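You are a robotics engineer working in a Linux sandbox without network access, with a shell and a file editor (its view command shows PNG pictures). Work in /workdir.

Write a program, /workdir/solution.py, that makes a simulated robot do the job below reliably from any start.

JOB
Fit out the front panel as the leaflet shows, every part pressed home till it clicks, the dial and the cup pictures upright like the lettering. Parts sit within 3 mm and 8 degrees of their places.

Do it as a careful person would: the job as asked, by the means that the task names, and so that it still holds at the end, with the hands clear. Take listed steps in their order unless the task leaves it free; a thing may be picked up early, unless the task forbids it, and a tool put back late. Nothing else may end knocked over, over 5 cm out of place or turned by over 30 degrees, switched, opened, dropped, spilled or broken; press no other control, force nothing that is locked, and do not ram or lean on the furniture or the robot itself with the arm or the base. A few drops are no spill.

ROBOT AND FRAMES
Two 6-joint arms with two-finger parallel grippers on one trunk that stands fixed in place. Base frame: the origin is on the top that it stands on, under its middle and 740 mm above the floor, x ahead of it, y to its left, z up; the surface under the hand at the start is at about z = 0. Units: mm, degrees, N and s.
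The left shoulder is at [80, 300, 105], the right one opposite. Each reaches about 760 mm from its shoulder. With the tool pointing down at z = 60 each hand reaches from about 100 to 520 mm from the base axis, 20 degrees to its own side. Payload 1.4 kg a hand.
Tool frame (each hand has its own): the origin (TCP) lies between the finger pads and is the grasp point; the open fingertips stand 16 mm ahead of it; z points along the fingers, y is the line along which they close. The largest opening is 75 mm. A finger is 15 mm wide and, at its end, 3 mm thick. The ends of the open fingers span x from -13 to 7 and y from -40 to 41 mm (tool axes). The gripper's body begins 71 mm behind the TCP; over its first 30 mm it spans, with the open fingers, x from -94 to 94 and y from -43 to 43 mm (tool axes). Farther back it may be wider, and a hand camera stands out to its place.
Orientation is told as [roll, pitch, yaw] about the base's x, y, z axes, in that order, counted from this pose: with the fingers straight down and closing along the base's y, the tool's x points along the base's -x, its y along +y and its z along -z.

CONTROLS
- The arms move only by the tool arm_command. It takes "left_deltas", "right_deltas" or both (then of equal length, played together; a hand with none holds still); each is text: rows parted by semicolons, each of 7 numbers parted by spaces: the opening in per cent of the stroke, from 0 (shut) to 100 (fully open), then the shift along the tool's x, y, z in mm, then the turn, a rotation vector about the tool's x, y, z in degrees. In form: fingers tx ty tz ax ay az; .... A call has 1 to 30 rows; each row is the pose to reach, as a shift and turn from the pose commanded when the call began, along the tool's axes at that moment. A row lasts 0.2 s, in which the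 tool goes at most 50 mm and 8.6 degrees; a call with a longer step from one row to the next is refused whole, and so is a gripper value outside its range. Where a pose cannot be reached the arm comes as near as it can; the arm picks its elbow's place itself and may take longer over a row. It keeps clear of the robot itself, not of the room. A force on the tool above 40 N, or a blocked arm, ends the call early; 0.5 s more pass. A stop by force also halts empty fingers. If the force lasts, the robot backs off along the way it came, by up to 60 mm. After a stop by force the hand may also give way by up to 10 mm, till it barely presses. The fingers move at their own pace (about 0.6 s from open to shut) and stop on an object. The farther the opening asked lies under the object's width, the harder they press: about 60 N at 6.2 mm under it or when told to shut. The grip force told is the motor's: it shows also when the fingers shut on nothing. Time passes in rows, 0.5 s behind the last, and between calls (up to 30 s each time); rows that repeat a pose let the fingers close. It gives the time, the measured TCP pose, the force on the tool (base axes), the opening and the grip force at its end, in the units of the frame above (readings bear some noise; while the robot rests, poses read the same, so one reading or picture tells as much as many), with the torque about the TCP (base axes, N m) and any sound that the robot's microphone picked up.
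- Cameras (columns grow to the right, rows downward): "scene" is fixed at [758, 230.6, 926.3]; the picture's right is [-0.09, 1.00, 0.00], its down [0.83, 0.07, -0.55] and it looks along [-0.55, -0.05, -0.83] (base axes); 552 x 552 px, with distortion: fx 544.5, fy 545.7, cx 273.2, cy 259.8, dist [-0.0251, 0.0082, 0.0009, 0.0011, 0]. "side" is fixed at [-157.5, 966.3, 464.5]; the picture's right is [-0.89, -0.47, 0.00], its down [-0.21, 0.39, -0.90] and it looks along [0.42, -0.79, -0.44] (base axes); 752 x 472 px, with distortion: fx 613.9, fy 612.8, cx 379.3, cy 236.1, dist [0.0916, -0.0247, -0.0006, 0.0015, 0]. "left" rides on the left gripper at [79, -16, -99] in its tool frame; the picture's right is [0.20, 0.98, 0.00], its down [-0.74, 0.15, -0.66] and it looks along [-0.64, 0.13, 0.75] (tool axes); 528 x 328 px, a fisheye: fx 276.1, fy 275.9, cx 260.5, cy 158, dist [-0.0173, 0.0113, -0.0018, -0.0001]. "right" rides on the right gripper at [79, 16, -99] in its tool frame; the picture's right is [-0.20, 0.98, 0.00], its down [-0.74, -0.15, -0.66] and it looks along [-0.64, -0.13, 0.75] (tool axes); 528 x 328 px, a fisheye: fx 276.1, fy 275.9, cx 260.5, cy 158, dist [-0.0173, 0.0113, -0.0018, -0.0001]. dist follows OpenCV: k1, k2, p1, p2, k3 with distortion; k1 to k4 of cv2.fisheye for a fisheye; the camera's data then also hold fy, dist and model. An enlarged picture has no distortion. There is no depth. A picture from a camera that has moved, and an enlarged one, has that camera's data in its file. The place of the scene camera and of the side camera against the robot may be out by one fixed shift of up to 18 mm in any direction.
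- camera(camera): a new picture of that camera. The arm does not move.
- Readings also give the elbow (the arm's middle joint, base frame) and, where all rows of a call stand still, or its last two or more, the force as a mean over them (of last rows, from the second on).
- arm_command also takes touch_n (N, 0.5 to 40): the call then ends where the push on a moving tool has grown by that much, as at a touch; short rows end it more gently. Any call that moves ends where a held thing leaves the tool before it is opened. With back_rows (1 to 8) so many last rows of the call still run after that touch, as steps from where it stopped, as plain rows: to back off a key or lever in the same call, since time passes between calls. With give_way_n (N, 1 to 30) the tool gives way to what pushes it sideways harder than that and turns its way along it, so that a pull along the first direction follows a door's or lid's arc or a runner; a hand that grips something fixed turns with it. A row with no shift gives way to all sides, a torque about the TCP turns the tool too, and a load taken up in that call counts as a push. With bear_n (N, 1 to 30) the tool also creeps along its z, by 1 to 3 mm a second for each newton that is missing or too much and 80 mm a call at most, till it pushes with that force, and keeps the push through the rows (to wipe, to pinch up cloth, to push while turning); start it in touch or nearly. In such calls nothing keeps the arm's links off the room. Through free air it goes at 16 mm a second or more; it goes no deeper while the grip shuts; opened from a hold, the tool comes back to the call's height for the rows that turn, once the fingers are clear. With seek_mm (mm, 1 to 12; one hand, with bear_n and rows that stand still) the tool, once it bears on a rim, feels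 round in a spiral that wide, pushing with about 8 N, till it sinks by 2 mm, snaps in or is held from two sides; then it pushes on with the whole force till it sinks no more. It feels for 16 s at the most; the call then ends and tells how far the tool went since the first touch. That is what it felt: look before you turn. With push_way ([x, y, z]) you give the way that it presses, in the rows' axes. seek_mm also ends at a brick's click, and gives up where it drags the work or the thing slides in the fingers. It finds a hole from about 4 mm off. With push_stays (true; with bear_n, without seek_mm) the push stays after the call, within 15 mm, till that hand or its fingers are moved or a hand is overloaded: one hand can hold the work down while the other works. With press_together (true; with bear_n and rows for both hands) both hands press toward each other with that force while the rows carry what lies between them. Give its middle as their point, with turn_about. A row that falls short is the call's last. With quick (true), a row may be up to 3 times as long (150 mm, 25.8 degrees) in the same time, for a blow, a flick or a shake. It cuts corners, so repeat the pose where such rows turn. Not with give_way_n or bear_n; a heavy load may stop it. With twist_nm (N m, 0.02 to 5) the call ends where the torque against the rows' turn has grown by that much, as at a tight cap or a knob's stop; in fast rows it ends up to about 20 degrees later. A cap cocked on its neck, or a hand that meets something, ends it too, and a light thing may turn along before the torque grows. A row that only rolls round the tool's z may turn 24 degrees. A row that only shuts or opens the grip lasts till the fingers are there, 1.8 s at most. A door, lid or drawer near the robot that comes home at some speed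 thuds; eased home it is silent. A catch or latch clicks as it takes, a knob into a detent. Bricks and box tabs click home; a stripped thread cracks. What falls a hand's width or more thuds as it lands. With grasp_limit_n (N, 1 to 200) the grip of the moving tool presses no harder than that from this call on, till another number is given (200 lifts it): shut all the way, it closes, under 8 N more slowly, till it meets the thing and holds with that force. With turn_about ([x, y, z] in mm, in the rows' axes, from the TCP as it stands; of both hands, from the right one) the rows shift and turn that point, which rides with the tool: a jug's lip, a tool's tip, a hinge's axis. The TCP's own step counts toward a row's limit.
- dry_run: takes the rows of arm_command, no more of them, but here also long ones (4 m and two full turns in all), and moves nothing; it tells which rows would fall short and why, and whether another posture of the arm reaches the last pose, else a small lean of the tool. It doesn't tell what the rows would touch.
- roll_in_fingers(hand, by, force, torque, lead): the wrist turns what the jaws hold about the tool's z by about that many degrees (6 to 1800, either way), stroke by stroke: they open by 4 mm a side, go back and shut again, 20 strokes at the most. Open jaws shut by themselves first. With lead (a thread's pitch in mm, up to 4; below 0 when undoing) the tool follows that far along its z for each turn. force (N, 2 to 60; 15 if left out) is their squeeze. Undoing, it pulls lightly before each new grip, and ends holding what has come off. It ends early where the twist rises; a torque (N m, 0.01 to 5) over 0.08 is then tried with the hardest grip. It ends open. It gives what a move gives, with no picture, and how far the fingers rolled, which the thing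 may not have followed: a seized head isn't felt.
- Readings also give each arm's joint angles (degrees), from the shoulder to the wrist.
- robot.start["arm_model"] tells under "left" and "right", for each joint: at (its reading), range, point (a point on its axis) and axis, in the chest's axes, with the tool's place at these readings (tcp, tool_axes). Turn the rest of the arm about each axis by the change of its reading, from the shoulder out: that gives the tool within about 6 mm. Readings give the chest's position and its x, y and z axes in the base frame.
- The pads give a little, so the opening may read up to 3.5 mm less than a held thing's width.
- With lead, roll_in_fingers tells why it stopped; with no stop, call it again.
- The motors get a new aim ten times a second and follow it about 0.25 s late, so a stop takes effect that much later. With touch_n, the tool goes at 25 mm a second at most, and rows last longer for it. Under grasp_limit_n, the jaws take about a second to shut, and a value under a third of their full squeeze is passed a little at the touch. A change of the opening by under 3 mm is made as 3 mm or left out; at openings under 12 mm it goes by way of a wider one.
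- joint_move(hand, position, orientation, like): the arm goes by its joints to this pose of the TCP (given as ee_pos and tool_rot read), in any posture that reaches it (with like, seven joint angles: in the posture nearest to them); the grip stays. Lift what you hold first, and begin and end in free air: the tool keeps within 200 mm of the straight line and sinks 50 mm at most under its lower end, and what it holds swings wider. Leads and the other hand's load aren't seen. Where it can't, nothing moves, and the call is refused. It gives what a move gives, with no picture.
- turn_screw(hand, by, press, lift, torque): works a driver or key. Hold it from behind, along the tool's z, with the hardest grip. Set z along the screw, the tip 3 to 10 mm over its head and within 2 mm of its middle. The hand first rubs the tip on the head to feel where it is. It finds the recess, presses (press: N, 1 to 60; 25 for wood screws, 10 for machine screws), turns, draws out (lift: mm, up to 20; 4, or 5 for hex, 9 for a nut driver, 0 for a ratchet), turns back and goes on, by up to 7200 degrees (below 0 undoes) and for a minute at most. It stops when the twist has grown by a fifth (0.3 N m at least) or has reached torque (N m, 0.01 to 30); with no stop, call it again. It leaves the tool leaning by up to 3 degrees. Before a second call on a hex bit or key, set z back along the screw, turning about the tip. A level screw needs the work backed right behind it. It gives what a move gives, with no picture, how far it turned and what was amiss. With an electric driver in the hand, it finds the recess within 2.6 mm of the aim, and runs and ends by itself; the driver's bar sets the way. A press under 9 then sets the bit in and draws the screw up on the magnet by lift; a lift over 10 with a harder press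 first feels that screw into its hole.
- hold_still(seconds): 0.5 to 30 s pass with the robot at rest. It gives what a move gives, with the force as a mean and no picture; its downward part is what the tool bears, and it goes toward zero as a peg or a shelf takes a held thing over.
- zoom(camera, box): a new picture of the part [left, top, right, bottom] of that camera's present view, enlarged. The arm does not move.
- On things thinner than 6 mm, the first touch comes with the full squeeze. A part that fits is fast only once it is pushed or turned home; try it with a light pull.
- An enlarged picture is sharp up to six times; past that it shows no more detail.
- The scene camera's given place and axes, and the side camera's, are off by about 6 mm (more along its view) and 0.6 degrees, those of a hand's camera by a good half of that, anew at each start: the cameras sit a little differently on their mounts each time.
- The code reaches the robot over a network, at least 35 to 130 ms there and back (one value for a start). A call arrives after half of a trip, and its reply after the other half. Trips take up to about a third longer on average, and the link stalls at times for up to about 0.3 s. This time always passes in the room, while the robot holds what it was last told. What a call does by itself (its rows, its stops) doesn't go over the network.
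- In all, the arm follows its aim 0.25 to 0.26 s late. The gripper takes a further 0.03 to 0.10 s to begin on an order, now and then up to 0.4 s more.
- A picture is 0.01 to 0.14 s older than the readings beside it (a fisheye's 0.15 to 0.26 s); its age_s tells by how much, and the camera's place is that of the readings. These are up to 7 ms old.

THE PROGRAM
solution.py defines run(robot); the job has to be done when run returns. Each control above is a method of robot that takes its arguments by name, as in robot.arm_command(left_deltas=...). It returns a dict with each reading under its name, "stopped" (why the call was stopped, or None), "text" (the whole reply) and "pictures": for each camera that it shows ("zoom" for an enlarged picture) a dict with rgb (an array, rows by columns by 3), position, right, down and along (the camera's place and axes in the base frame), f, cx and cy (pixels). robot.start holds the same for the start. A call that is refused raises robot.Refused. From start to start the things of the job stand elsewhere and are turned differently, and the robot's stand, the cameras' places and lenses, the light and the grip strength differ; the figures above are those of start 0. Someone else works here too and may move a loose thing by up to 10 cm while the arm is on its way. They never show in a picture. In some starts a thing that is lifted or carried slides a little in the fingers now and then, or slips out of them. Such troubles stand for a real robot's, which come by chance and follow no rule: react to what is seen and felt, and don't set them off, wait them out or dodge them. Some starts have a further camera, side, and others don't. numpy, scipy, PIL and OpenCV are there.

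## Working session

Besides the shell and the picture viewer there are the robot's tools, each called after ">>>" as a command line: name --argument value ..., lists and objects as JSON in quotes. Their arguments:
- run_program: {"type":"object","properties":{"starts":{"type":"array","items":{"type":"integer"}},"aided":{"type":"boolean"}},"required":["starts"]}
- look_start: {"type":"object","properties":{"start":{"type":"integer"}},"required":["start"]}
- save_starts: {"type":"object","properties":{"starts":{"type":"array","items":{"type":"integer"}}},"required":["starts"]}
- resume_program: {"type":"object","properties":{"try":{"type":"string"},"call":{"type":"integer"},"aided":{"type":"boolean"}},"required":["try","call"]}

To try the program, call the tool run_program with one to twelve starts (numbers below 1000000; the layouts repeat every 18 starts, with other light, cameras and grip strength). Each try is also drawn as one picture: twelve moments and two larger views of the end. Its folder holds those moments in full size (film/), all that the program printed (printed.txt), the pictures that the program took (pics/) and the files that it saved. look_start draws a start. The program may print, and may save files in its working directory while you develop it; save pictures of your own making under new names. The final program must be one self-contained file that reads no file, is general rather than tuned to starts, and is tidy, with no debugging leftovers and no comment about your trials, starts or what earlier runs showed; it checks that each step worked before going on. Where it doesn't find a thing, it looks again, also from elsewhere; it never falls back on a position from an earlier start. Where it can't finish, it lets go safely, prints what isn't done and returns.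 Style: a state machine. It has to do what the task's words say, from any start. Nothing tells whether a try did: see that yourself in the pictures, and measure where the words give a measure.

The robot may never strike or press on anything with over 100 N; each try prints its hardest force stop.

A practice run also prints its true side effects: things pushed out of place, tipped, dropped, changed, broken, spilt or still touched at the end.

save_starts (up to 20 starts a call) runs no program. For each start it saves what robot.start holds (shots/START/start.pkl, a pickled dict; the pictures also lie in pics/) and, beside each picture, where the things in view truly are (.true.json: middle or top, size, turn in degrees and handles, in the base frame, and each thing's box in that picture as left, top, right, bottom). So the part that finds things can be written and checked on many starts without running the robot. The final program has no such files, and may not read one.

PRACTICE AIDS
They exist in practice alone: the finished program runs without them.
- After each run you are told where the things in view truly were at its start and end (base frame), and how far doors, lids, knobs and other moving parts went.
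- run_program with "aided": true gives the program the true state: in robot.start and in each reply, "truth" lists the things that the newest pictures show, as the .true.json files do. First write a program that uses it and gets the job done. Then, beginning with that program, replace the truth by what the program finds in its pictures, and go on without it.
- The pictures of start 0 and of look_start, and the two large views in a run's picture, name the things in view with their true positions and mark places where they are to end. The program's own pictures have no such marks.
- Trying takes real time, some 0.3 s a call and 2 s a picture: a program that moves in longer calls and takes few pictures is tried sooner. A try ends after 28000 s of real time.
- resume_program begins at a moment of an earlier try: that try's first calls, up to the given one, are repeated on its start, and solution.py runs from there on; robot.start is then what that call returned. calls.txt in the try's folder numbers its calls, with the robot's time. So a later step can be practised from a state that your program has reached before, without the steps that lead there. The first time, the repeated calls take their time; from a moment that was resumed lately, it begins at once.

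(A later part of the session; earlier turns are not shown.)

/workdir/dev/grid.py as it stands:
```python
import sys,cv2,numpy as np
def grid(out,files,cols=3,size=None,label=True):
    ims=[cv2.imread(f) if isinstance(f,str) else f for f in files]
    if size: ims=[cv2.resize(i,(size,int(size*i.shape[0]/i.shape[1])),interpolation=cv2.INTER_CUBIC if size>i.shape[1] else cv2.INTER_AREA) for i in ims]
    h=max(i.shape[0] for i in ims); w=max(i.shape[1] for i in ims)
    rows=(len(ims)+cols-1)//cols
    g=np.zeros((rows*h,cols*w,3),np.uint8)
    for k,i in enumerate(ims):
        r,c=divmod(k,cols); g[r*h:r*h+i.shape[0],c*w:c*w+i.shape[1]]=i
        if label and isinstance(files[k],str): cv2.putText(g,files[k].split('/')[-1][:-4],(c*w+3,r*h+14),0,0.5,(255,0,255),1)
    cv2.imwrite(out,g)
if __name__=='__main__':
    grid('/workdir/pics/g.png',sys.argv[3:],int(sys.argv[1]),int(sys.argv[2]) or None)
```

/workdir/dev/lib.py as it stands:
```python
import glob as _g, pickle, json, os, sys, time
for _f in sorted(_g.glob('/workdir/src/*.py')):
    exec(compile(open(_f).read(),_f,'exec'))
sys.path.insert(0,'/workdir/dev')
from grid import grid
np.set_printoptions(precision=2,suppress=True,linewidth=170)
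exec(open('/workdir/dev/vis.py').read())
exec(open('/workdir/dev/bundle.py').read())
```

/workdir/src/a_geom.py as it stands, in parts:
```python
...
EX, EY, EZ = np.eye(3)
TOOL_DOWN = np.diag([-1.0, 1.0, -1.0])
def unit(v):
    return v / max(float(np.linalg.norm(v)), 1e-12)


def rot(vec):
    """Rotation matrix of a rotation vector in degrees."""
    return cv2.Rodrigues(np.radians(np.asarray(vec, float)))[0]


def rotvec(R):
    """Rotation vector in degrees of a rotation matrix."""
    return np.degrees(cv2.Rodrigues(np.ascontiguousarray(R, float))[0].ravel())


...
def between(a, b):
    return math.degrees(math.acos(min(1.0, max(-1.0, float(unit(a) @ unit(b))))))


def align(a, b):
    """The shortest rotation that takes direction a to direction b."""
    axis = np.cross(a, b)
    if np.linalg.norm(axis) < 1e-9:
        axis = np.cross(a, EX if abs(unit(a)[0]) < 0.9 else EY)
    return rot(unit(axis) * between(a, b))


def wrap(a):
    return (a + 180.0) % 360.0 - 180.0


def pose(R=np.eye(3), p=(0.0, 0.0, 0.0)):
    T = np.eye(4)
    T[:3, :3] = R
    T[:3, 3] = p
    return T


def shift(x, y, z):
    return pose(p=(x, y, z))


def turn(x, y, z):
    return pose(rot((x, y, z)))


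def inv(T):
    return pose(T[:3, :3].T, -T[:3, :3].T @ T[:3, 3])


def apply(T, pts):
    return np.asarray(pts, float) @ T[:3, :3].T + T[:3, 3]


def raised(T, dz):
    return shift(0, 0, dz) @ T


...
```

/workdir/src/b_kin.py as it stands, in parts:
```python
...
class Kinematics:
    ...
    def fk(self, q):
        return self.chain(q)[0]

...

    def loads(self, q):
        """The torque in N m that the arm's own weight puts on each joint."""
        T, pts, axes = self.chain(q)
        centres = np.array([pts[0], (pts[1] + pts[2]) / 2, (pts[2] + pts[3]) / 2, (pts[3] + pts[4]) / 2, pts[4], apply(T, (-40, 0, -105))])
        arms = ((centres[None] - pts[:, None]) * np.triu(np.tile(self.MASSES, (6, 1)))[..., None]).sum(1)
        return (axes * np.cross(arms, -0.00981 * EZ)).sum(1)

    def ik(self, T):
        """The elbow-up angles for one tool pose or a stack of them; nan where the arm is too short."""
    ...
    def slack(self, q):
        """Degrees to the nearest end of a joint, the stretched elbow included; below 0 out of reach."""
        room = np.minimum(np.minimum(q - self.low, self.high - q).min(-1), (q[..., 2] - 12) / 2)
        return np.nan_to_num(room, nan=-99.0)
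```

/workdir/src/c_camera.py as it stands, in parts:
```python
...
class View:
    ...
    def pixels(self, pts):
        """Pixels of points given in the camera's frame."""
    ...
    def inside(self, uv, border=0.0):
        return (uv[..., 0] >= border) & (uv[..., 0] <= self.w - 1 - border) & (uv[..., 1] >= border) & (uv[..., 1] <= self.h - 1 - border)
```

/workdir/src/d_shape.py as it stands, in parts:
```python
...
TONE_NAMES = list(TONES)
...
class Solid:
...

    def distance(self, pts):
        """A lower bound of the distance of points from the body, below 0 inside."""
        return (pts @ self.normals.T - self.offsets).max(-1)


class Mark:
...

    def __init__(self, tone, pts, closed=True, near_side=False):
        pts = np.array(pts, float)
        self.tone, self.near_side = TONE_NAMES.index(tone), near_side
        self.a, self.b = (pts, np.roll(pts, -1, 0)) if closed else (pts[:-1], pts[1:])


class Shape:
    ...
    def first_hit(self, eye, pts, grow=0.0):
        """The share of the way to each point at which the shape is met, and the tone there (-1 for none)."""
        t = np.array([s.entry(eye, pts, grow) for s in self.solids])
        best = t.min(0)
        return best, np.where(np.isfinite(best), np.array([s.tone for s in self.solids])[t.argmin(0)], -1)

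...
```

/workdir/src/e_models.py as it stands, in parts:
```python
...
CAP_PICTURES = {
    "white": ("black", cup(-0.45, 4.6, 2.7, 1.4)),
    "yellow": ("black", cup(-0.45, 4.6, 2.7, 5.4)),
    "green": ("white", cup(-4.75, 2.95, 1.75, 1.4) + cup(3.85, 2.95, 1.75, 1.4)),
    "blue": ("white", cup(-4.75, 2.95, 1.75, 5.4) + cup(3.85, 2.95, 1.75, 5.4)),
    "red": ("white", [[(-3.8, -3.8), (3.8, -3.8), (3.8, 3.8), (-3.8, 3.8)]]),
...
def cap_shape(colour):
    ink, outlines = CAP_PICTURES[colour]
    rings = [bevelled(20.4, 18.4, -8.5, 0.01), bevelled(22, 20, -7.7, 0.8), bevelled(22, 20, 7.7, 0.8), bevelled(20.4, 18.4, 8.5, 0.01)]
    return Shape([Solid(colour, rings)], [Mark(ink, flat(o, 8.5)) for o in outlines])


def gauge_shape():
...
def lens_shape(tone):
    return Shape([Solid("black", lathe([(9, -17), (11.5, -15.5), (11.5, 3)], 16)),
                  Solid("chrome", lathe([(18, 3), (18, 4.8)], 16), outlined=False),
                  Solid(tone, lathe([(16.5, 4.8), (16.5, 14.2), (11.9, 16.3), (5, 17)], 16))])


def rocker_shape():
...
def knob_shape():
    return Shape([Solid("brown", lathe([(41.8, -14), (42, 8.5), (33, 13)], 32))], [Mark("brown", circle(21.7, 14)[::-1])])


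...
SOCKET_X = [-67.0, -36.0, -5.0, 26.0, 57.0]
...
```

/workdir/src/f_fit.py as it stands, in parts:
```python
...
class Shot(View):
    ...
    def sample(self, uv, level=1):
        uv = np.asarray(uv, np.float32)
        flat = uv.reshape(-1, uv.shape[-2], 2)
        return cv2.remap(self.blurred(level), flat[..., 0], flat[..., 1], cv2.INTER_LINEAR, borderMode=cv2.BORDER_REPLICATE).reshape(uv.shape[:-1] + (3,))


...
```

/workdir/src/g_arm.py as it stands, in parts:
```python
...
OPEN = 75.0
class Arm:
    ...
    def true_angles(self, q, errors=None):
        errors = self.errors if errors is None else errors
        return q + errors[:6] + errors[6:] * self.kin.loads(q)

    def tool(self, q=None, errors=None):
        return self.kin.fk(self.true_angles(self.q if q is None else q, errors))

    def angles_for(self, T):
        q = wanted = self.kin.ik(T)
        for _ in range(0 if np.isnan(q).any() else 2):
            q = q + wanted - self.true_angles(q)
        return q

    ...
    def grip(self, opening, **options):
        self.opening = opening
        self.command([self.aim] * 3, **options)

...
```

```bash
cd /workdir
python3 - <<'E'
p='/workdir/src/b_kin.py'; s=open(p).read()
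s=s.replace('''    def loads(self, q):''','''    def links(self, q):
        """For a stack of angles: the middles of balls that cover the elbow, the forearm, the wrist and its motor."""
        a = np.radians(q)
        out = np.stack([np.cos(a[:, 0]), np.sin(a[:, 0]), np.zeros(len(a))], -1)[:, None]
        pitch = np.cumsum(a[:, 1:4], 1)[..., None]
        joints = self.base + self.reach_out * out + np.cumsum((out * np.sin(pitch) + EZ * np.cos(pitch)) * np.array(self.lengths)[:, None], 1)
        forearm = joints[:, :1] + (joints[:, 1:2] - joints[:, :1]) * np.array([0.3, 0.55, 0.8])[:, None]
        return np.concatenate([joints, forearm, joints[:, 2:] - 64 * (out * np.cos(pitch[:, 2:]) - EZ * np.sin(pitch[:, 2:]))], 1)

    def loads(self, q):''')
open(p,'w').write(s)
p='/workdir/src/d_shape.py'; s=open(p).read()
s=s.replace('''    def __init__(self, tone, pts, closed=True, near_side=False):
        pts = np.array(pts, float)
        self.tone, self.near_side = TONE_NAMES.index(tone), near_side
''','''    def __init__(self, tone, pts, closed=True, near_side=False):
        pts = np.array(pts, float)
        self.tone, self.closed, self.near_side = TONE_NAMES.index(tone), closed, near_side
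''')
s=s.replace('''    def distance(self, pts):
        return np.min([s.distance(pts) for s in self.solids], 0)
''','''    def paint(self, eye, pts):
        """The tone that shows on the way to each point, closed marks included (-1 for none)."""
        share, tone = self.first_hit(eye, pts)
        for m in self.marks:
            if m.closed and eye[2] > m.a[0, 2]:
                at = eye + (pts - eye) * ((m.a[0, 2] - eye[2]) / np.minimum(pts[:, 2:] - eye[2], -1e-6))
                side = (m.b - m.a)[:, 0] * (at[:, 1:2] - m.a[:, 1]) - (m.b - m.a)[:, 1] * (at[:, :1] - m.a[:, 0])
                tone[(side > 0).all(1)] = m.tone
                tone[(side < 0).all(1)] = TONE_NAMES.index("chrome")
        return tone
''')
s=s.replace('''
    def distance(self, pts):
        """A lower bound of the distance of points from the body, below 0 inside."""
        return (pts @ self.normals.T - self.offsets).max(-1)
''','')
open(p,'w').write(s)
E
cat > src/h_parts.py <<'E'
# --------------------------------------------------------------------------- what each part is and how it may be held
def tipped(degrees, toward=0.0):
    """The direction that lies this far from a part's z, toward that bearing."""
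    return rot((0, 0, toward)) @ rot((0, degrees, 0)) @ EZ


class Part:
    """A part to be fitted.

    seat: its pose on the panel when it is home. entry: its height above the seat when its foot meets the rim.
    loose: the greatest such height at which it may be let go. spins: turns about its z that leave it as it was.
    rests: its directions that point up when it lies flat; leans: those when it lies on the edge of something.
    pinches: bearing and width of the lines along which the fingers may close. They meet it at anchor and reach depth farther.
    """
    spins, leans, anchor, depth, drop_tilt, pictured, crown = [0], [], 0.0, 5.0, 15.0, False, 0.0

    def __init__(self, name, shape, tone, seat):
        self.name, self.shape, self.tone, self.seat = name, shape, tone, shift(*seat)
        self.pose, self.placed, self.home = None, False, False
        grips = [(turn(0, 0, bearing - 90) @ shift(0, 0, self.anchor) @ pose(TOOL_DOWN) @ turn(0, tilt, 0) @ shift(-2, 0, self.depth - 16), width)
                 for bearing, width in self.pinches for tilt in range(-180, 180, 4)]
        self.grips, self.widths = np.array([g for g, _ in grips]), np.array([w for _, w in grips], float)
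        self.turns = np.array([turn(0, 0, a) for a in self.spins])

    def resting(self, up, yaw, point):
        """Its pose with this direction of it pointing up and its lowest corner at the height of the point."""
        R = rot((0, 0, yaw)) @ align(up, EZ)
        return pose(R, point - EZ * (self.shape.verts @ R[2]).min())

    def misfit(self, T, seat):
        """How far T lies beside and above the seat in mm, and by how many degrees it is tilted and turned."""
        D = inv(seat) @ T
        yaw = rotvec(align(D[:3, 2], EZ) @ D[:3, :3])[2]
        turned = 0.0 if len(self.spins) > 2 else min(abs(wrap(yaw - a)) for a in self.spins)
        return math.hypot(D[0, 3], D[1, 3]), D[2, 3], between(D[:3, 2], EZ), turned

    def settle_spin(self, shot, T):
        return T


class Cap(Part):
    pinches = [(0, 22), (90, 20), (180, 22), (270, 20)]
    rests, leans = [EZ, EX, -EX, EY, -EY, -EZ], [tipped(30, a) for a in range(0, 360, 45)]
    entry, loose, depth, top, pictured = 6.7, 3.5, 0.0, 8.5, True

    def __init__(self, colour, x):
        self.spins = [0, 180] if colour == "red" else [0]
        super().__init__(colour + " cap", cap_shape(colour), colour, (x, 0, 8.8))


class Gauge(Part):
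    pinches = [(a, 54) for a in range(0, 360, 15)]
    rests, leans = [EZ, -EZ] + [tipped(80, a) for a in range(0, 360, 90)], [tipped(20)]
    entry, loose, anchor, top, crown, pictured = 22.1, 12.0, 12.5, 16.9, 46.0, True

    def __init__(self):
        super().__init__("gauge", gauge_shape(), "white", (-125, 0, -4.6))

    def settle_spin(self, shot, T):
        """Turns the pose, which is given in the camera's frame, till the needle lies where the picture has it."""
        spins = np.arange(0, 360, 2.0)
        ray = np.radians(spins + 225)
        pts = np.stack([np.outer(np.cos(ray), np.arange(4, 18)), np.outer(np.sin(ray), np.arange(4, 18)), np.full((len(ray), 14), 15.9)], -1)
        red, green, _ = np.moveaxis(np.log(shot.sample(shot.pixels(apply(T, pts))) + 12), -1, 0)
        return T @ turn(0, 0, spins[ndimage.gaussian_filter1d(np.clip(red - green, 0, 0.6).mean(1), 1, mode="wrap").argmax()])


class Lens(Part):
    pinches, spins = [(90, 17.5)], list(range(0, 360, 15))
    rests, leans = [tipped(81)], [tipped(62), tipped(102), EZ]
    entry, loose, anchor, top, crown, drop_tilt = 20.0, 11.0, 9.5, 16.5, 5.0, 5.0

    def __init__(self, colour, tone, y):
        super().__init__(colour + " lens", lens_shape(tone), tone, (100, y, -3))


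class Rocker(Part):
    pinches, spins = [(0, 27), (90, 35)], [0, 180]
    rests, leans = [EZ, tipped(82), tipped(82, 90), -EZ], [tipped(58), tipped(58, 90), tipped(105)]
    entry, loose, anchor, top = 20.0, 11.0, 5.5, 14.0

    def __init__(self):
        super().__init__("rocker", rocker_shape(), "red", (141.8, 0, -3.5))


class Knob(Part):
    pinches, spins = [(90, 42)], list(range(0, 360, 15))
    rests, leans = [EZ, EX, -EZ], [tipped(20)]
    entry, loose, depth, top, crown = 14.0, 6.0, 6.0, 14.0, 12.0

    def __init__(self, name, x):
        super().__init__(name, knob_shape(), "brown", (x, 0, 20))


def parts_in_order():
    """The parts in the order of the leaflet's steps."""
    return ([Cap(colour, x) for colour, x in zip(CAP_PICTURES, SOCKET_X)]
            + [Gauge(), Lens("orange", "orange", -22), Lens("green", "lime", 22), Rocker(), Knob("steam knob", -190), Knob("water knob", 190)])
E
cat > src/i_terrain.py <<'E'
# --------------------------------------------------------------------------- what stands on the bench
class Terrain:
    """The height of everything on the bench, on a grid of millimetres."""
    CORNER, SIZE = np.array([-300, -800]), (1200, 1600)

    def __init__(self, heights=None):
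        self.heights = np.zeros(self.SIZE, np.float32) if heights is None else heights.copy()
        self._widened, self._rolled = {}, {}

    def stack(self, pts, height):
        """Raises the ground under the hull of these points to that height."""
        hull = cv2.convexHull((np.asarray(pts)[:, 1::-1] - self.CORNER[::-1]).astype(np.float32))[:, 0]
        low = np.clip(hull.min(0).astype(int) - 1, 0, self.SIZE[::-1])
        patch = self.heights[low[1]:max(0, int(hull[:, 1].max()) + 2), low[0]:max(0, int(hull[:, 0].max()) + 2)]
        if patch.size:
            mask = cv2.fillConvexPoly(np.zeros(patch.shape, np.uint8), np.round((hull - low) * 16).astype(np.int32), 1, shift=4)
            np.maximum(patch, np.float32(height), out=patch, where=mask > 0)

    def add(self, shape, T):
        for solid in shape.solids:
            pts = apply(T, solid.verts)
            self.stack(pts, pts[:, 2].max() + (3 if solid.tone == TONE_NAMES.index("chrome") else 0))

    def _lookup(self, grid, cell, pts):
        i, j = (np.clip(((pts[..., k] - self.CORNER[k] + 0.5) / cell).astype(np.int32), 0, grid.shape[k] - 1) for k in (0, 1))
        return grid[i, j]

    def height(self, pts, margin=0):
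        """The greatest height within margin mm of each point."""
        if margin not in self._widened:
            self._widened[margin] = cv2.dilate(self.heights, cv2.getStructuringElement(cv2.MORPH_ELLIPSE, (2 * margin + 1,) * 2))
        return self._lookup(self._widened[margin], 1, np.asarray(pts, float))

    def ball_gap(self, pts, radius):
        """How far balls around these points could sink."""
        if radius not in self._rolled:
            coarse = cv2.dilate(self.heights, np.ones((4, 4), np.uint8), anchor=(0, 0))[::4, ::4]
            span = np.arange(-(radius // 4), radius // 4 + 1) * 4.0
            under = radius ** 2 - span[:, None] ** 2 - span ** 2
            self._rolled[radius] = ndimage.grey_dilation(coarse, footprint=under >= 0, structure=np.sqrt(np.maximum(under, 0)))
        return pts[..., 2] - self._lookup(self._rolled[radius], 4, pts)


FINGER_EDGE = np.array([(7, 16), (1.5, 16), (-4, 16), (-9.5, 10.6), (-15, 5.3), (-23, -4.5), (-32, -15), (-41, -26), (-51, -38), (-61, -50),
                        (8, 8), (8.5, 0), (8.5, -12), (9, -30), (9, -50)])


def hand_gaps(arm, terrain, T, q, shut, wide):
    """For stacks of poses and their angles, with the fingers anywhere from shut to wide apart: how far the hand could sink
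    till the fingers touch, till they come within 5 mm of a wall, and till the rest of the hand or the arm touches."""
    def placed(local, y):
        return local @ T[:, :3, :3].transpose(0, 2, 1) + T[:, None, :3, 3] + y[..., None] * T[:, None, :3, 1]
    shut, wide = (np.broadcast_to(w, len(T))[:, None] / 2 for w in (shut, wide))
    edge = np.insert(FINGER_EDGE, 1, 0, axis=1)
    inner, outer = np.interp(edge[:, 2], [-50, -12, 16], [2.7, 0.7, 0]), np.interp(edge[:, 2], [-50, -12, 16], [22, 6.3, 2.3])
    fingers = placed(np.tile(edge, (4, 1)), np.hstack([shut + inner, wide + outer, -shut - inner, -wide - outer]))
    rails = np.array([(x, 0, -72) for x in (-81, -55, -28, -1)] * 3 + [(-85, 0, -110), (45, -12 * arm.side, -108)], float)
    body = placed(rails, np.hstack([np.tile(wide + 18, 4), np.tile(-wide - 18, 4), np.zeros((len(T), 6))]))
    camera = placed(np.array([[87, -18 * arm.side, -109.0]]), np.zeros((len(T), 1)))
    rest = np.hstack([terrain.ball_gap(body, 10), terrain.ball_gap(camera, 20), terrain.ball_gap(arm.kin.links(q), 40)])
    return (fingers[..., 2] - terrain.height(fingers, 1)).min(1), (fingers[..., 2] - terrain.height(fingers, 5)).min(1), rest.min(1)
E
cat > src/j_plan.py <<'E'
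# --------------------------------------------------------------------------- planning
LIFT = 35.0
PICK_SPARE, SEAT_SPARE = 14.0, 6.0
REGRIP_COST = 14.0


def shortfall(value, enough, scale):
    return (np.maximum(0.0, enough - value) / scale) ** 2


def tilt_of(T):
    return np.degrees(np.arccos(np.clip(-T[..., 2, 2], -1, 1)))


def joint_room(arm, T):
    q = arm.kin.ik(T)
    return q, arm.kin.slack(q - arm.errors[:6])


def strain(arm, terrain, T, widths, spare, rise=0.0, lift=LIFT):
    """The cost of having the hand at each pose, or rise mm over it, with the lift above it; and how far it could sink from there."""
    shape = T.shape[:-2]
    T, widths = T.reshape(-1, 4, 4), np.broadcast_to(widths, shape).ravel()
    cost, gap = np.full(len(T), np.inf), np.zeros(len(T))
    k = np.nonzero((T[:, 2, 2] < -0.45) & (np.abs(T[:, 2, 1]) < 0.55))[0]
    q, room = joint_room(arm, T[k])
    room = np.minimum(room, joint_room(arm, raised(T[k], lift))[1] + 1)
    k, q, room = k[room > 3], q[room > 3], room[room > 3]
    if len(k):
        tips, walls, body = hand_gaps(arm, terrain, T[k], q, widths[k], np.minimum(OPEN, widths[k] + spare))
        fair = (shortfall(room, 14, 4) + shortfall(body + rise, 16, 5) + 4 * (walls + rise < 0) + shortfall(tips + rise, 3, 2)
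                + (tilt_of(T[k]) / 25) ** 2 + (T[k, 2, 1] / 0.17) ** 2)
        cost[k], gap[k] = np.where((tips + rise > 0.3) & (body + rise > 2), fair, np.inf), np.minimum(tips, body - 3)
    return cost.reshape(shape), gap.reshape(shape)


class Planner:
    """Chooses grips, and where a part is put down between two grips, so that it ends on its seat at the least cost."""

    def __init__(self, part, seat, terrains, spots):
        self.part, self.seat, self.terrains, self.spots = part, seat, terrains, spots
        self.onward = {arm: self.seat_costs(arm, part.grips, part.widths)[0].min(0) for arm in terrains}
        self.stops = self.stop_values = None

    def seat_costs(self, arm, grips, widths):
        """By the part's spin and by grip: the cost of seating it, and the height over the seat at which it is let go."""
        T = (self.seat @ self.part.turns)[:, None] @ grips
        cost, gap = strain(arm, self.terrains[arm], T, widths, SEAT_SPARE, self.part.loose, self.part.entry + 22)
        grazing = shortfall((T @ arm.mount)[..., 2, 3] - self.seat[2, 3], 85, 35)
        return cost + grazing + 2.0 * (gap < 1) + 0.5 * (tilt_of(T) / 25) ** 2, np.clip(1.5 - gap, 0, self.part.loose)

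    def pick_costs(self, arm, poses):
        """By pose, spin and grip: the cost of taking the part up."""
        T = (poses[:, None] @ self.part.turns)[:, :, None] @ self.part.grips
        return strain(arm, self.terrains[arm], T, self.part.widths, PICK_SPARE)[0]

    def put_costs(self, arm, grips, widths):
        """By stop, spin and grip: the cost of putting the part down, and the hand's pose. It may be let go a little tilted."""
        rests = (self.stops[:, None] @ self.part.turns)[:, :, None]
        T = rests @ grips
        pitch = np.degrees(np.arctan2(T[..., 2, 0], -T[..., 2, 2]))
        eased = np.round(np.sign(pitch) * np.clip(np.abs(pitch) - 34, 0, self.part.drop_tilt) / 5) * 5
        for a in np.unique(eased[eased != 0]):
            T[eased == a] = T[eased == a] @ shift(2, 0, 14) @ turn(0, a, 0) @ shift(-2, 0, -14)
            T[eased == a, 2, 3] += self.part.shape.radius * 0.01 * abs(a)
        return strain(arm, self.terrains[arm], T, widths, PICK_SPARE)[0] + 0.3 * np.abs(eased), T

    def allow_regrips(self):
        """Adds the ways that lead by the free spots of the bench."""
        if self.stops is not None or not len(self.spots):
            return
        part = self.part
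        self.stops = np.array([part.resting(up, yaw, spot) for spot in self.spots for up in part.rests
                               for yaw in range(0, 360, 360 if len(part.pinches) * len(part.spins) > 12 and abs(up[2]) > 0.99 and not part.pictured else 30)])
        picks = {arm: self.pick_costs(arm, self.stops).min(1) for arm in self.terrains}
        puts = {arm: self.put_costs(arm, part.grips, part.widths)[0].min(1) for arm in self.terrains}
        for _ in range(4):
            self.stop_values = REGRIP_COST + np.min([(picks[arm] + self.onward[arm]).min(1) for arm in self.terrains], 0)
            for arm in self.terrains:
                self.onward[arm] = np.minimum(self.onward[arm], (puts[arm] + self.stop_values[:, None]).min(0))

    def pick(self, T, shunned=()):
        """The arm, the hand's pose and the width for taking the part up from pose T; None if there is no way."""
        while True:
            best = (np.inf, None)
            hands = (T @ self.part.turns)[:, None] @ self.part.grips
            for arm in self.terrains:
                cost = self.pick_costs(arm, T[None])[0] + self.onward[arm]
                for other, failed in shunned:
                    if other is arm:
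                        cost += 12 * (np.einsum("...ij,ij", hands[..., :3, :3], failed[:3, :3]) > 2.85)
                s, g = np.unravel_index(cost.argmin(), cost.shape)
                best = min(best, (cost[s, g], (arm, hands[s, g], self.part.widths[g])), key=lambda x: x[0])
            if best[0] < REGRIP_COST + 12 or self.stops is not None or not len(self.spots):
                return best[1]
            self.allow_regrips()

    def carry(self, arm, grip, width, may_seat=True):
        """For a part that is held: ("seat", the hand's pose, the height of letting go), ("stop", the hand's pose, 0) or None."""
        cost, release = (x[:, 0] for x in self.seat_costs(arm, grip[None], width))
        cost, s = cost + (0 if may_seat else np.inf), cost.argmin()
        if cost[s] > REGRIP_COST + 8:
            self.allow_regrips()
        if self.stops is not None:
            put, hands = self.put_costs(arm, grip[None], width)
            total = put[..., 0] + np.minimum(self.stop_values, 500)[:, None] + np.linalg.norm(self.stops[:, :3, 3] - arm.tool()[:3, 3], axis=1)[:, None] / 300
            k = np.unravel_index(total.argmin(), total.shape)
            if total[k] < cost[s]:
                return "stop", hands[k][0], 0.0
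        return ("seat", self.seat @ self.part.turns[s] @ grip, float(release[s])) if np.isfinite(cost[s]) else None


VIEW_POSES = np.array([pose(rot((0, 0, yaw)) @ TOOL_DOWN @ rot((0, tilt, 0))) @ shift(-5, 0, -back)
                       for yaw in range(0, 360, 15) for tilt in range(-45, 31, 15) for back in (65, 100, 150, 220)])


def viewpoint(arm, terrain, point, facing=None, used=()):
    """The cost and the pose of the best view of a point, toward a face of it if given, and away from the eyes already used."""
    T = shift(*point) @ VIEW_POSES
    q, room = joint_room(arm, T)
    T, q, room = T[room > 4], q[room > 4], room[room > 4]
    if not len(T):
        return np.inf, None
    tips, _, body = hand_gaps(arm, terrain, T, q, OPEN, OPEN)
    sight = (T @ arm.mount)[:, :3, 3] - point
    far = np.linalg.norm(sight, axis=1)
    way = sight / far[:, None]
    line = point + way[:, None] * np.arange(30, 150, 8.0)[:, None]
    cost = (shortfall(room, 10, 4) + shortfall(np.minimum(tips, body), 40, 8) + ((far - 180) / 50) ** 2 + np.abs(q - arm.q).max(1) / 90
            + 20 * (line[..., 2] < terrain.height(line, 5)).any(1) + 1e4 * (np.minimum(tips, body) < 15))
    cost += shortfall(way[:, 2], 0.85, 0.12) if facing is None else shortfall(way @ facing, 0.75, 0.1) + shortfall(way[:, 2], 0.6, 0.1)
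    for eye in used:
        cost += shortfall(np.linalg.norm(way - unit(eye - point), axis=1), 0.6, 0.15)
    return float(cost.min()), T[cost.argmin()]


def tucked(azimuth, roll=0.0):
    return np.array([azimuth, -14.0, 92.0, 92.0, 0.0, roll])


def route(arm, terrain, goal, load=None):
    """Angles to pass on the way to the goal angles, well clear of everything; None if there is no such way.
    load: the middle, in the tool's frame, of a part that is held."""
    def lifted(q, dz):
        up = arm.angles_for(raised(arm.tool(q), dz))
        return [up] if dz and arm.kin.slack(up) > 1 else []
    middle = (arm.q + goal) / 2
    ways = [lifted(arm.q, a) + lifted(goal, b) for a, b in ((0, 0), (30, 0), (0, 30), (30, 30), (60, 30), (30, 60), (70, 70))]
    ways += [lifted(arm.q, a) + via + lifted(goal, a) for a in (0, 35) for via in (
        [tucked(middle[0], middle[5])], [tucked(arm.q[0], arm.q[5]), tucked(goal[0], goal[5])], [tucked(arm.q[0], goal[5]), tucked(goal[0], goal[5])],
        [tucked(arm.q[0], arm.q[5]), tucked(goal[0], arm.q[5]), tucked(goal[0], goal[5])])]
    best = (np.inf, None)
    for way in ways:
        corners = [arm.q] + way + [goal]
        q = np.vstack([np.linspace(a, b, 2 + int((np.abs(b - a) / [2, 2, 2, 4, 4, 6]).max())) for a, b in zip(corners, corners[1:])])
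        q += arm.true_angles(middle) - middle
        T = np.array([arm.kin.fk(x) for x in q])
        tips, walls, body = hand_gaps(arm, terrain, T, q, arm.width, max(arm.width, arm.opening))
        gaps = [walls, body, terrain.ball_gap(apply_each(T, (0, 0, 5)), 10) + 5]
        gap = np.min(gaps + ([] if load is None else [terrain.ball_gap(apply_each(T, load), 20)]), 0)
        travel = np.concatenate([[0], np.cumsum(np.linalg.norm(np.diff(T[:, :3, 3], axis=0), axis=1))])
        wanted = np.minimum(22, np.minimum(gap[0] + 0.3 * travel, gap[-1] + 0.3 * (travel[-1] - travel)))
        if (gap > np.minimum(wanted - 12, 6)).all():
            best = min(best, (len(q) / 10 + travel[-1] / 150 + shortfall(gap, wanted, 3).max(), corners[1:]), key=lambda x: x[0])
    return best[1]
E
python3 - <<'E'
p='/workdir/src/a_geom.py'; s=open(p).read()
s=s.replace('''def raised(''','''def apply_each(stack, point):
    return stack[..., :3, :3] @ np.asarray(point, float) + stack[..., :3, 3]


def raised(''')
open(p,'w').write(s)
E
cat > /tmp/a.py <<'E'
exec(open('/workdir/dev/lib.py').read())
import glob
for s in range(18):
    T={}
    for f in sorted(glob.glob(f'shots/{s}/pics/*.true.json')):
        for t in json.load(open(f))['things']: T[(t['name'],tuple(t['centre']))]=t
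    print(s,' '.join(f"{t['name'][:7]}{[int(x) for x in t['centre']]}{int(t['yaw'])}" for t in T.values() if not any(k in t['name'] for k in('cap','lens','gauge','knob','rocker','nut'))), sum(any(k in t['name'] for k in('cap','lens','gauge','knob','rocker')) for t in T.values()))
print([ (t['name'],t['size']) for t in T.values() if 'bin' in t['name'] or 'board' in t['name']])
E
python3 /tmp/a.py | tr -d ','
```

```text
0 front p[240 197 27]-100 kitting[405 355 4]-90 leaflet[611 232 133]-89 11
1 front p[214 224 27]-99 kitting[405 355 4]-90 11
2 front p[255 147 27]-90 kitting[405 255 4]-90 11
3 front p[258 -18 27]-93 kitting[402 -153 15]-89 kitting[415 124 4]-93 leaflet[610 -71 133]-86 11
4 front p[255 90 27]-90 kitting[455 231 4]-90 kitting[405 -55 15]-90 11
5 front p[266 -59 27]-92 kitting[405 -255 15]-90 kitting[405 55 4]-90 leaflet[645 -153 133]-90 11
6 front p[220 203 27]-94 kitting[391 322 4]-100 11
7 front p[303 228 27]62 kitting[546 182 4]-131 11
8 front p[202 -222 27]-84 kitting[355 -405 15]-90 leaflet[578 -278 133]-91 kitting[394 -114 4]-89 11
9 front p[200 -54 27]-96 kitting[355 -205 15]-90 kitting[366 120 4]-88 leaflet[555 -109 133]-92 11
10 front p[234 -10 27]-88 kitting[377 147 4]-88 kitting[380 -126 15]-90 leaflet[622 85 133]-90 parts b[640 -530 30]-90 11
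11 front p[215 -18 27]-94 kitting[403 155 4]-90 kitting[388 -119 15]-88 leaflet[613 64 133]-81 11
12 front p[246 2 27]84 kitting[412 -159 15]-90 kitting[395 120 4]-91 11
13 front p[238 109 27]-81 kitting[405 255 4]-90 11
14 front p[217 -26 27]-84 kitting[405 155 4]-90 kitting[381 -124 15]-82 parts b[640 -530 30]-90 11
15 front p[230 -231 27]-93 kitting[410 -385 15]-68 leaflet[637 -240 133]-88 kitting[405 -45 4]-90 11
16 front p[192 117 27]-93 kitting[391 226 4]-79 kitting[406 -59 15]-85 11
17 front p[201 34 27]-98 kitting[428 216 4]-93 kitting[405 -105 15]-90 11
[('kitting board' [250.0 100.0 8.0]) ('kitting board' [250.0 100.0 29.0])]
```

```bash
cd /workdir && ls -la . src dev runs && wc -l src/*.py dev/*.py
```

```text
.:
total 80
drwxr-xr-x  8 agent agent  4096 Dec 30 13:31 .
drwxr-xr-x 22 root  root   4096 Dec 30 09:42 ..
drwxr-xr-x  2 agent agent  4096 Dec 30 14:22 dev
drwxr-xr-x  2 agent agent  4096 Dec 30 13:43 pics
drwxr-xr-x 15 agent agent  4096 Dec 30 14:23 runs
drwxr-xr-x 20 agent agent  4096 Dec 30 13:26 shots
-rw-r--r--  1 agent agent 42738 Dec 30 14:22 solution.py
drwxr-xr-x  2 agent agent  4096 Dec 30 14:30 src
drwxr-xr-x  3 agent agent  4096 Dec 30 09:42 start0

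dev:
total 92
drwxr-xr-x 2 agent agent 4096 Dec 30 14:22 .
drwxr-xr-x 8 agent agent 4096 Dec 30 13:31 ..
-rw-r--r-- 1 agent agent 2434 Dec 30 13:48 an_err.py
-rw-r--r-- 1 agent agent 1537 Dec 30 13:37 arm0.py
-rw-r--r-- 1 agent agent  414 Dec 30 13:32 build.py
-rw-r--r-- 1 agent agent 2011 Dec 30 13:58 bundle.py
-rw-r--r-- 1 agent agent 2031 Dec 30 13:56 cal_caps.py
-rw-r--r-- 1 agent agent 1859 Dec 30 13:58 cal_fing.py
-rw-r--r-- 1 agent agent 2270 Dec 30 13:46 cal_panel.py
-rw-r--r-- 1 agent agent  909 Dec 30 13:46 cal_panel2.py
-rw-r--r-- 1 agent agent  802 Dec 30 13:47 cal_panel3.py
-rw-r--r-- 1 agent agent 4094 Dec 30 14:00 cal_parts.py
-rw-r--r-- 1 agent agent  803 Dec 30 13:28 grid.py
-rw-r--r-- 1 agent agent  342 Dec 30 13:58 lib.py
-rw-r--r-- 1 agent agent 2323 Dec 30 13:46 vis.py
-rw-r--r-- 1 agent agent 1184 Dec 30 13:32 x1.py
-rw-r--r-- 1 agent agent 1678 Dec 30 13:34 x2.py
-rw-r--r-- 1 agent agent 2813 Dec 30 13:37 x3.py
-rw-r--r-- 1 agent agent 2005 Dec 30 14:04 x4.py
-rw-r--r-- 1 agent agent 6991 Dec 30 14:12 x5.py
-rw-r--r-- 1 agent agent 1400 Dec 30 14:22 x6.py
-rw-r--r-- 1 agent agent 3120 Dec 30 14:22 xlib.py

runs:
total 60
drwxr-xr-x 15 agent agent 4096 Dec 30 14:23 .
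drwxr-xr-x  8 agent agent 4096 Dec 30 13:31 ..
drwxr-xr-x  4 agent agent 4096 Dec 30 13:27 002_start13
drwxr-xr-x  3 agent agent 4096 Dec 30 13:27 003_start13
drwxr-xr-x  4 agent agent 4096 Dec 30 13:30 004_start13
drwxr-xr-x  4 agent agent 4096 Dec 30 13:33 005_start13
drwxr-xr-x  4 agent agent 4096 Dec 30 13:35 006_start2
drwxr-xr-x  4 agent agent 4096 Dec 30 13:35 006_start7
drwxr-xr-x  4 agent agent 4096 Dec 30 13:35 006_start9
drwxr-xr-x  4 agent agent 4096 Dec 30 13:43 007_start10
drwxr-xr-x  4 agent agent 4096 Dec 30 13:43 007_start14
drwxr-xr-x  4 agent agent 4096 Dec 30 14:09 008_start10
drwxr-xr-x  4 agent agent 4096 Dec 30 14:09 008_start14
drwxr-xr-x  4 agent agent 4096 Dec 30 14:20 009_start14
drwxr-xr-x  4 agent agent 4096 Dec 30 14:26 010_start14

src:
total 88
drwxr-xr-x 2 agent agent 4096 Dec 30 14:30 .
drwxr-xr-x 8 agent agent 4096 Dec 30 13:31 ..
-rw-r--r-- 1 agent agent 2319 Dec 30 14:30 a_geom.py
-rw-r--r-- 1 agent agent 6196 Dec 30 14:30 b_kin.py
-rw-r--r-- 1 agent agent 1992 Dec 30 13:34 c_camera.py
-rw-r--r-- 1 agent agent 8904 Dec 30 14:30 d_shape.py
-rw-r--r-- 1 agent agent 4650 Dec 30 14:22 e_models.py
-rw-r--r-- 1 agent agent 5727 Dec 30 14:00 f_fit.py
-rw-r--r-- 1 agent agent 9576 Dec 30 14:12 g_arm.py
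-rw-r--r-- 1 agent agent 4839 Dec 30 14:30 h_parts.py
-rw-r--r-- 1 agent agent 3966 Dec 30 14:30 i_terrain.py
-rw-r--r-- 1 agent agent 9603 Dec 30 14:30 j_plan.py
   98 src/a_geom.py
  107 src/b_kin.py
   43 src/c_camera.py
  168 src/d_shape.py
   85 src/e_models.py
  113 src/f_fit.py
  186 src/g_arm.py
   98 src/h_parts.py
   61 src/i_terrain.py
  165 src/j_plan.py
   34 dev/an_err.py
   26 dev/arm0.py
    7 dev/build.py
   29 dev/bundle.py
   33 dev/cal_caps.py
   26 dev/cal_fing.py
   31 dev/cal_panel.py
   14 dev/cal_panel2.py
   12 dev/cal_panel3.py
   46 dev/cal_parts.py
   13 dev/grid.py
    8 dev/lib.py
   35 dev/vis.py
   26 dev/x1.py
   30 dev/x2.py
   45 dev/x3.py
   37 dev/x4.py
   97 dev/x5.py
   17 dev/x6.py
   47 dev/xlib.py
 1737 total
```

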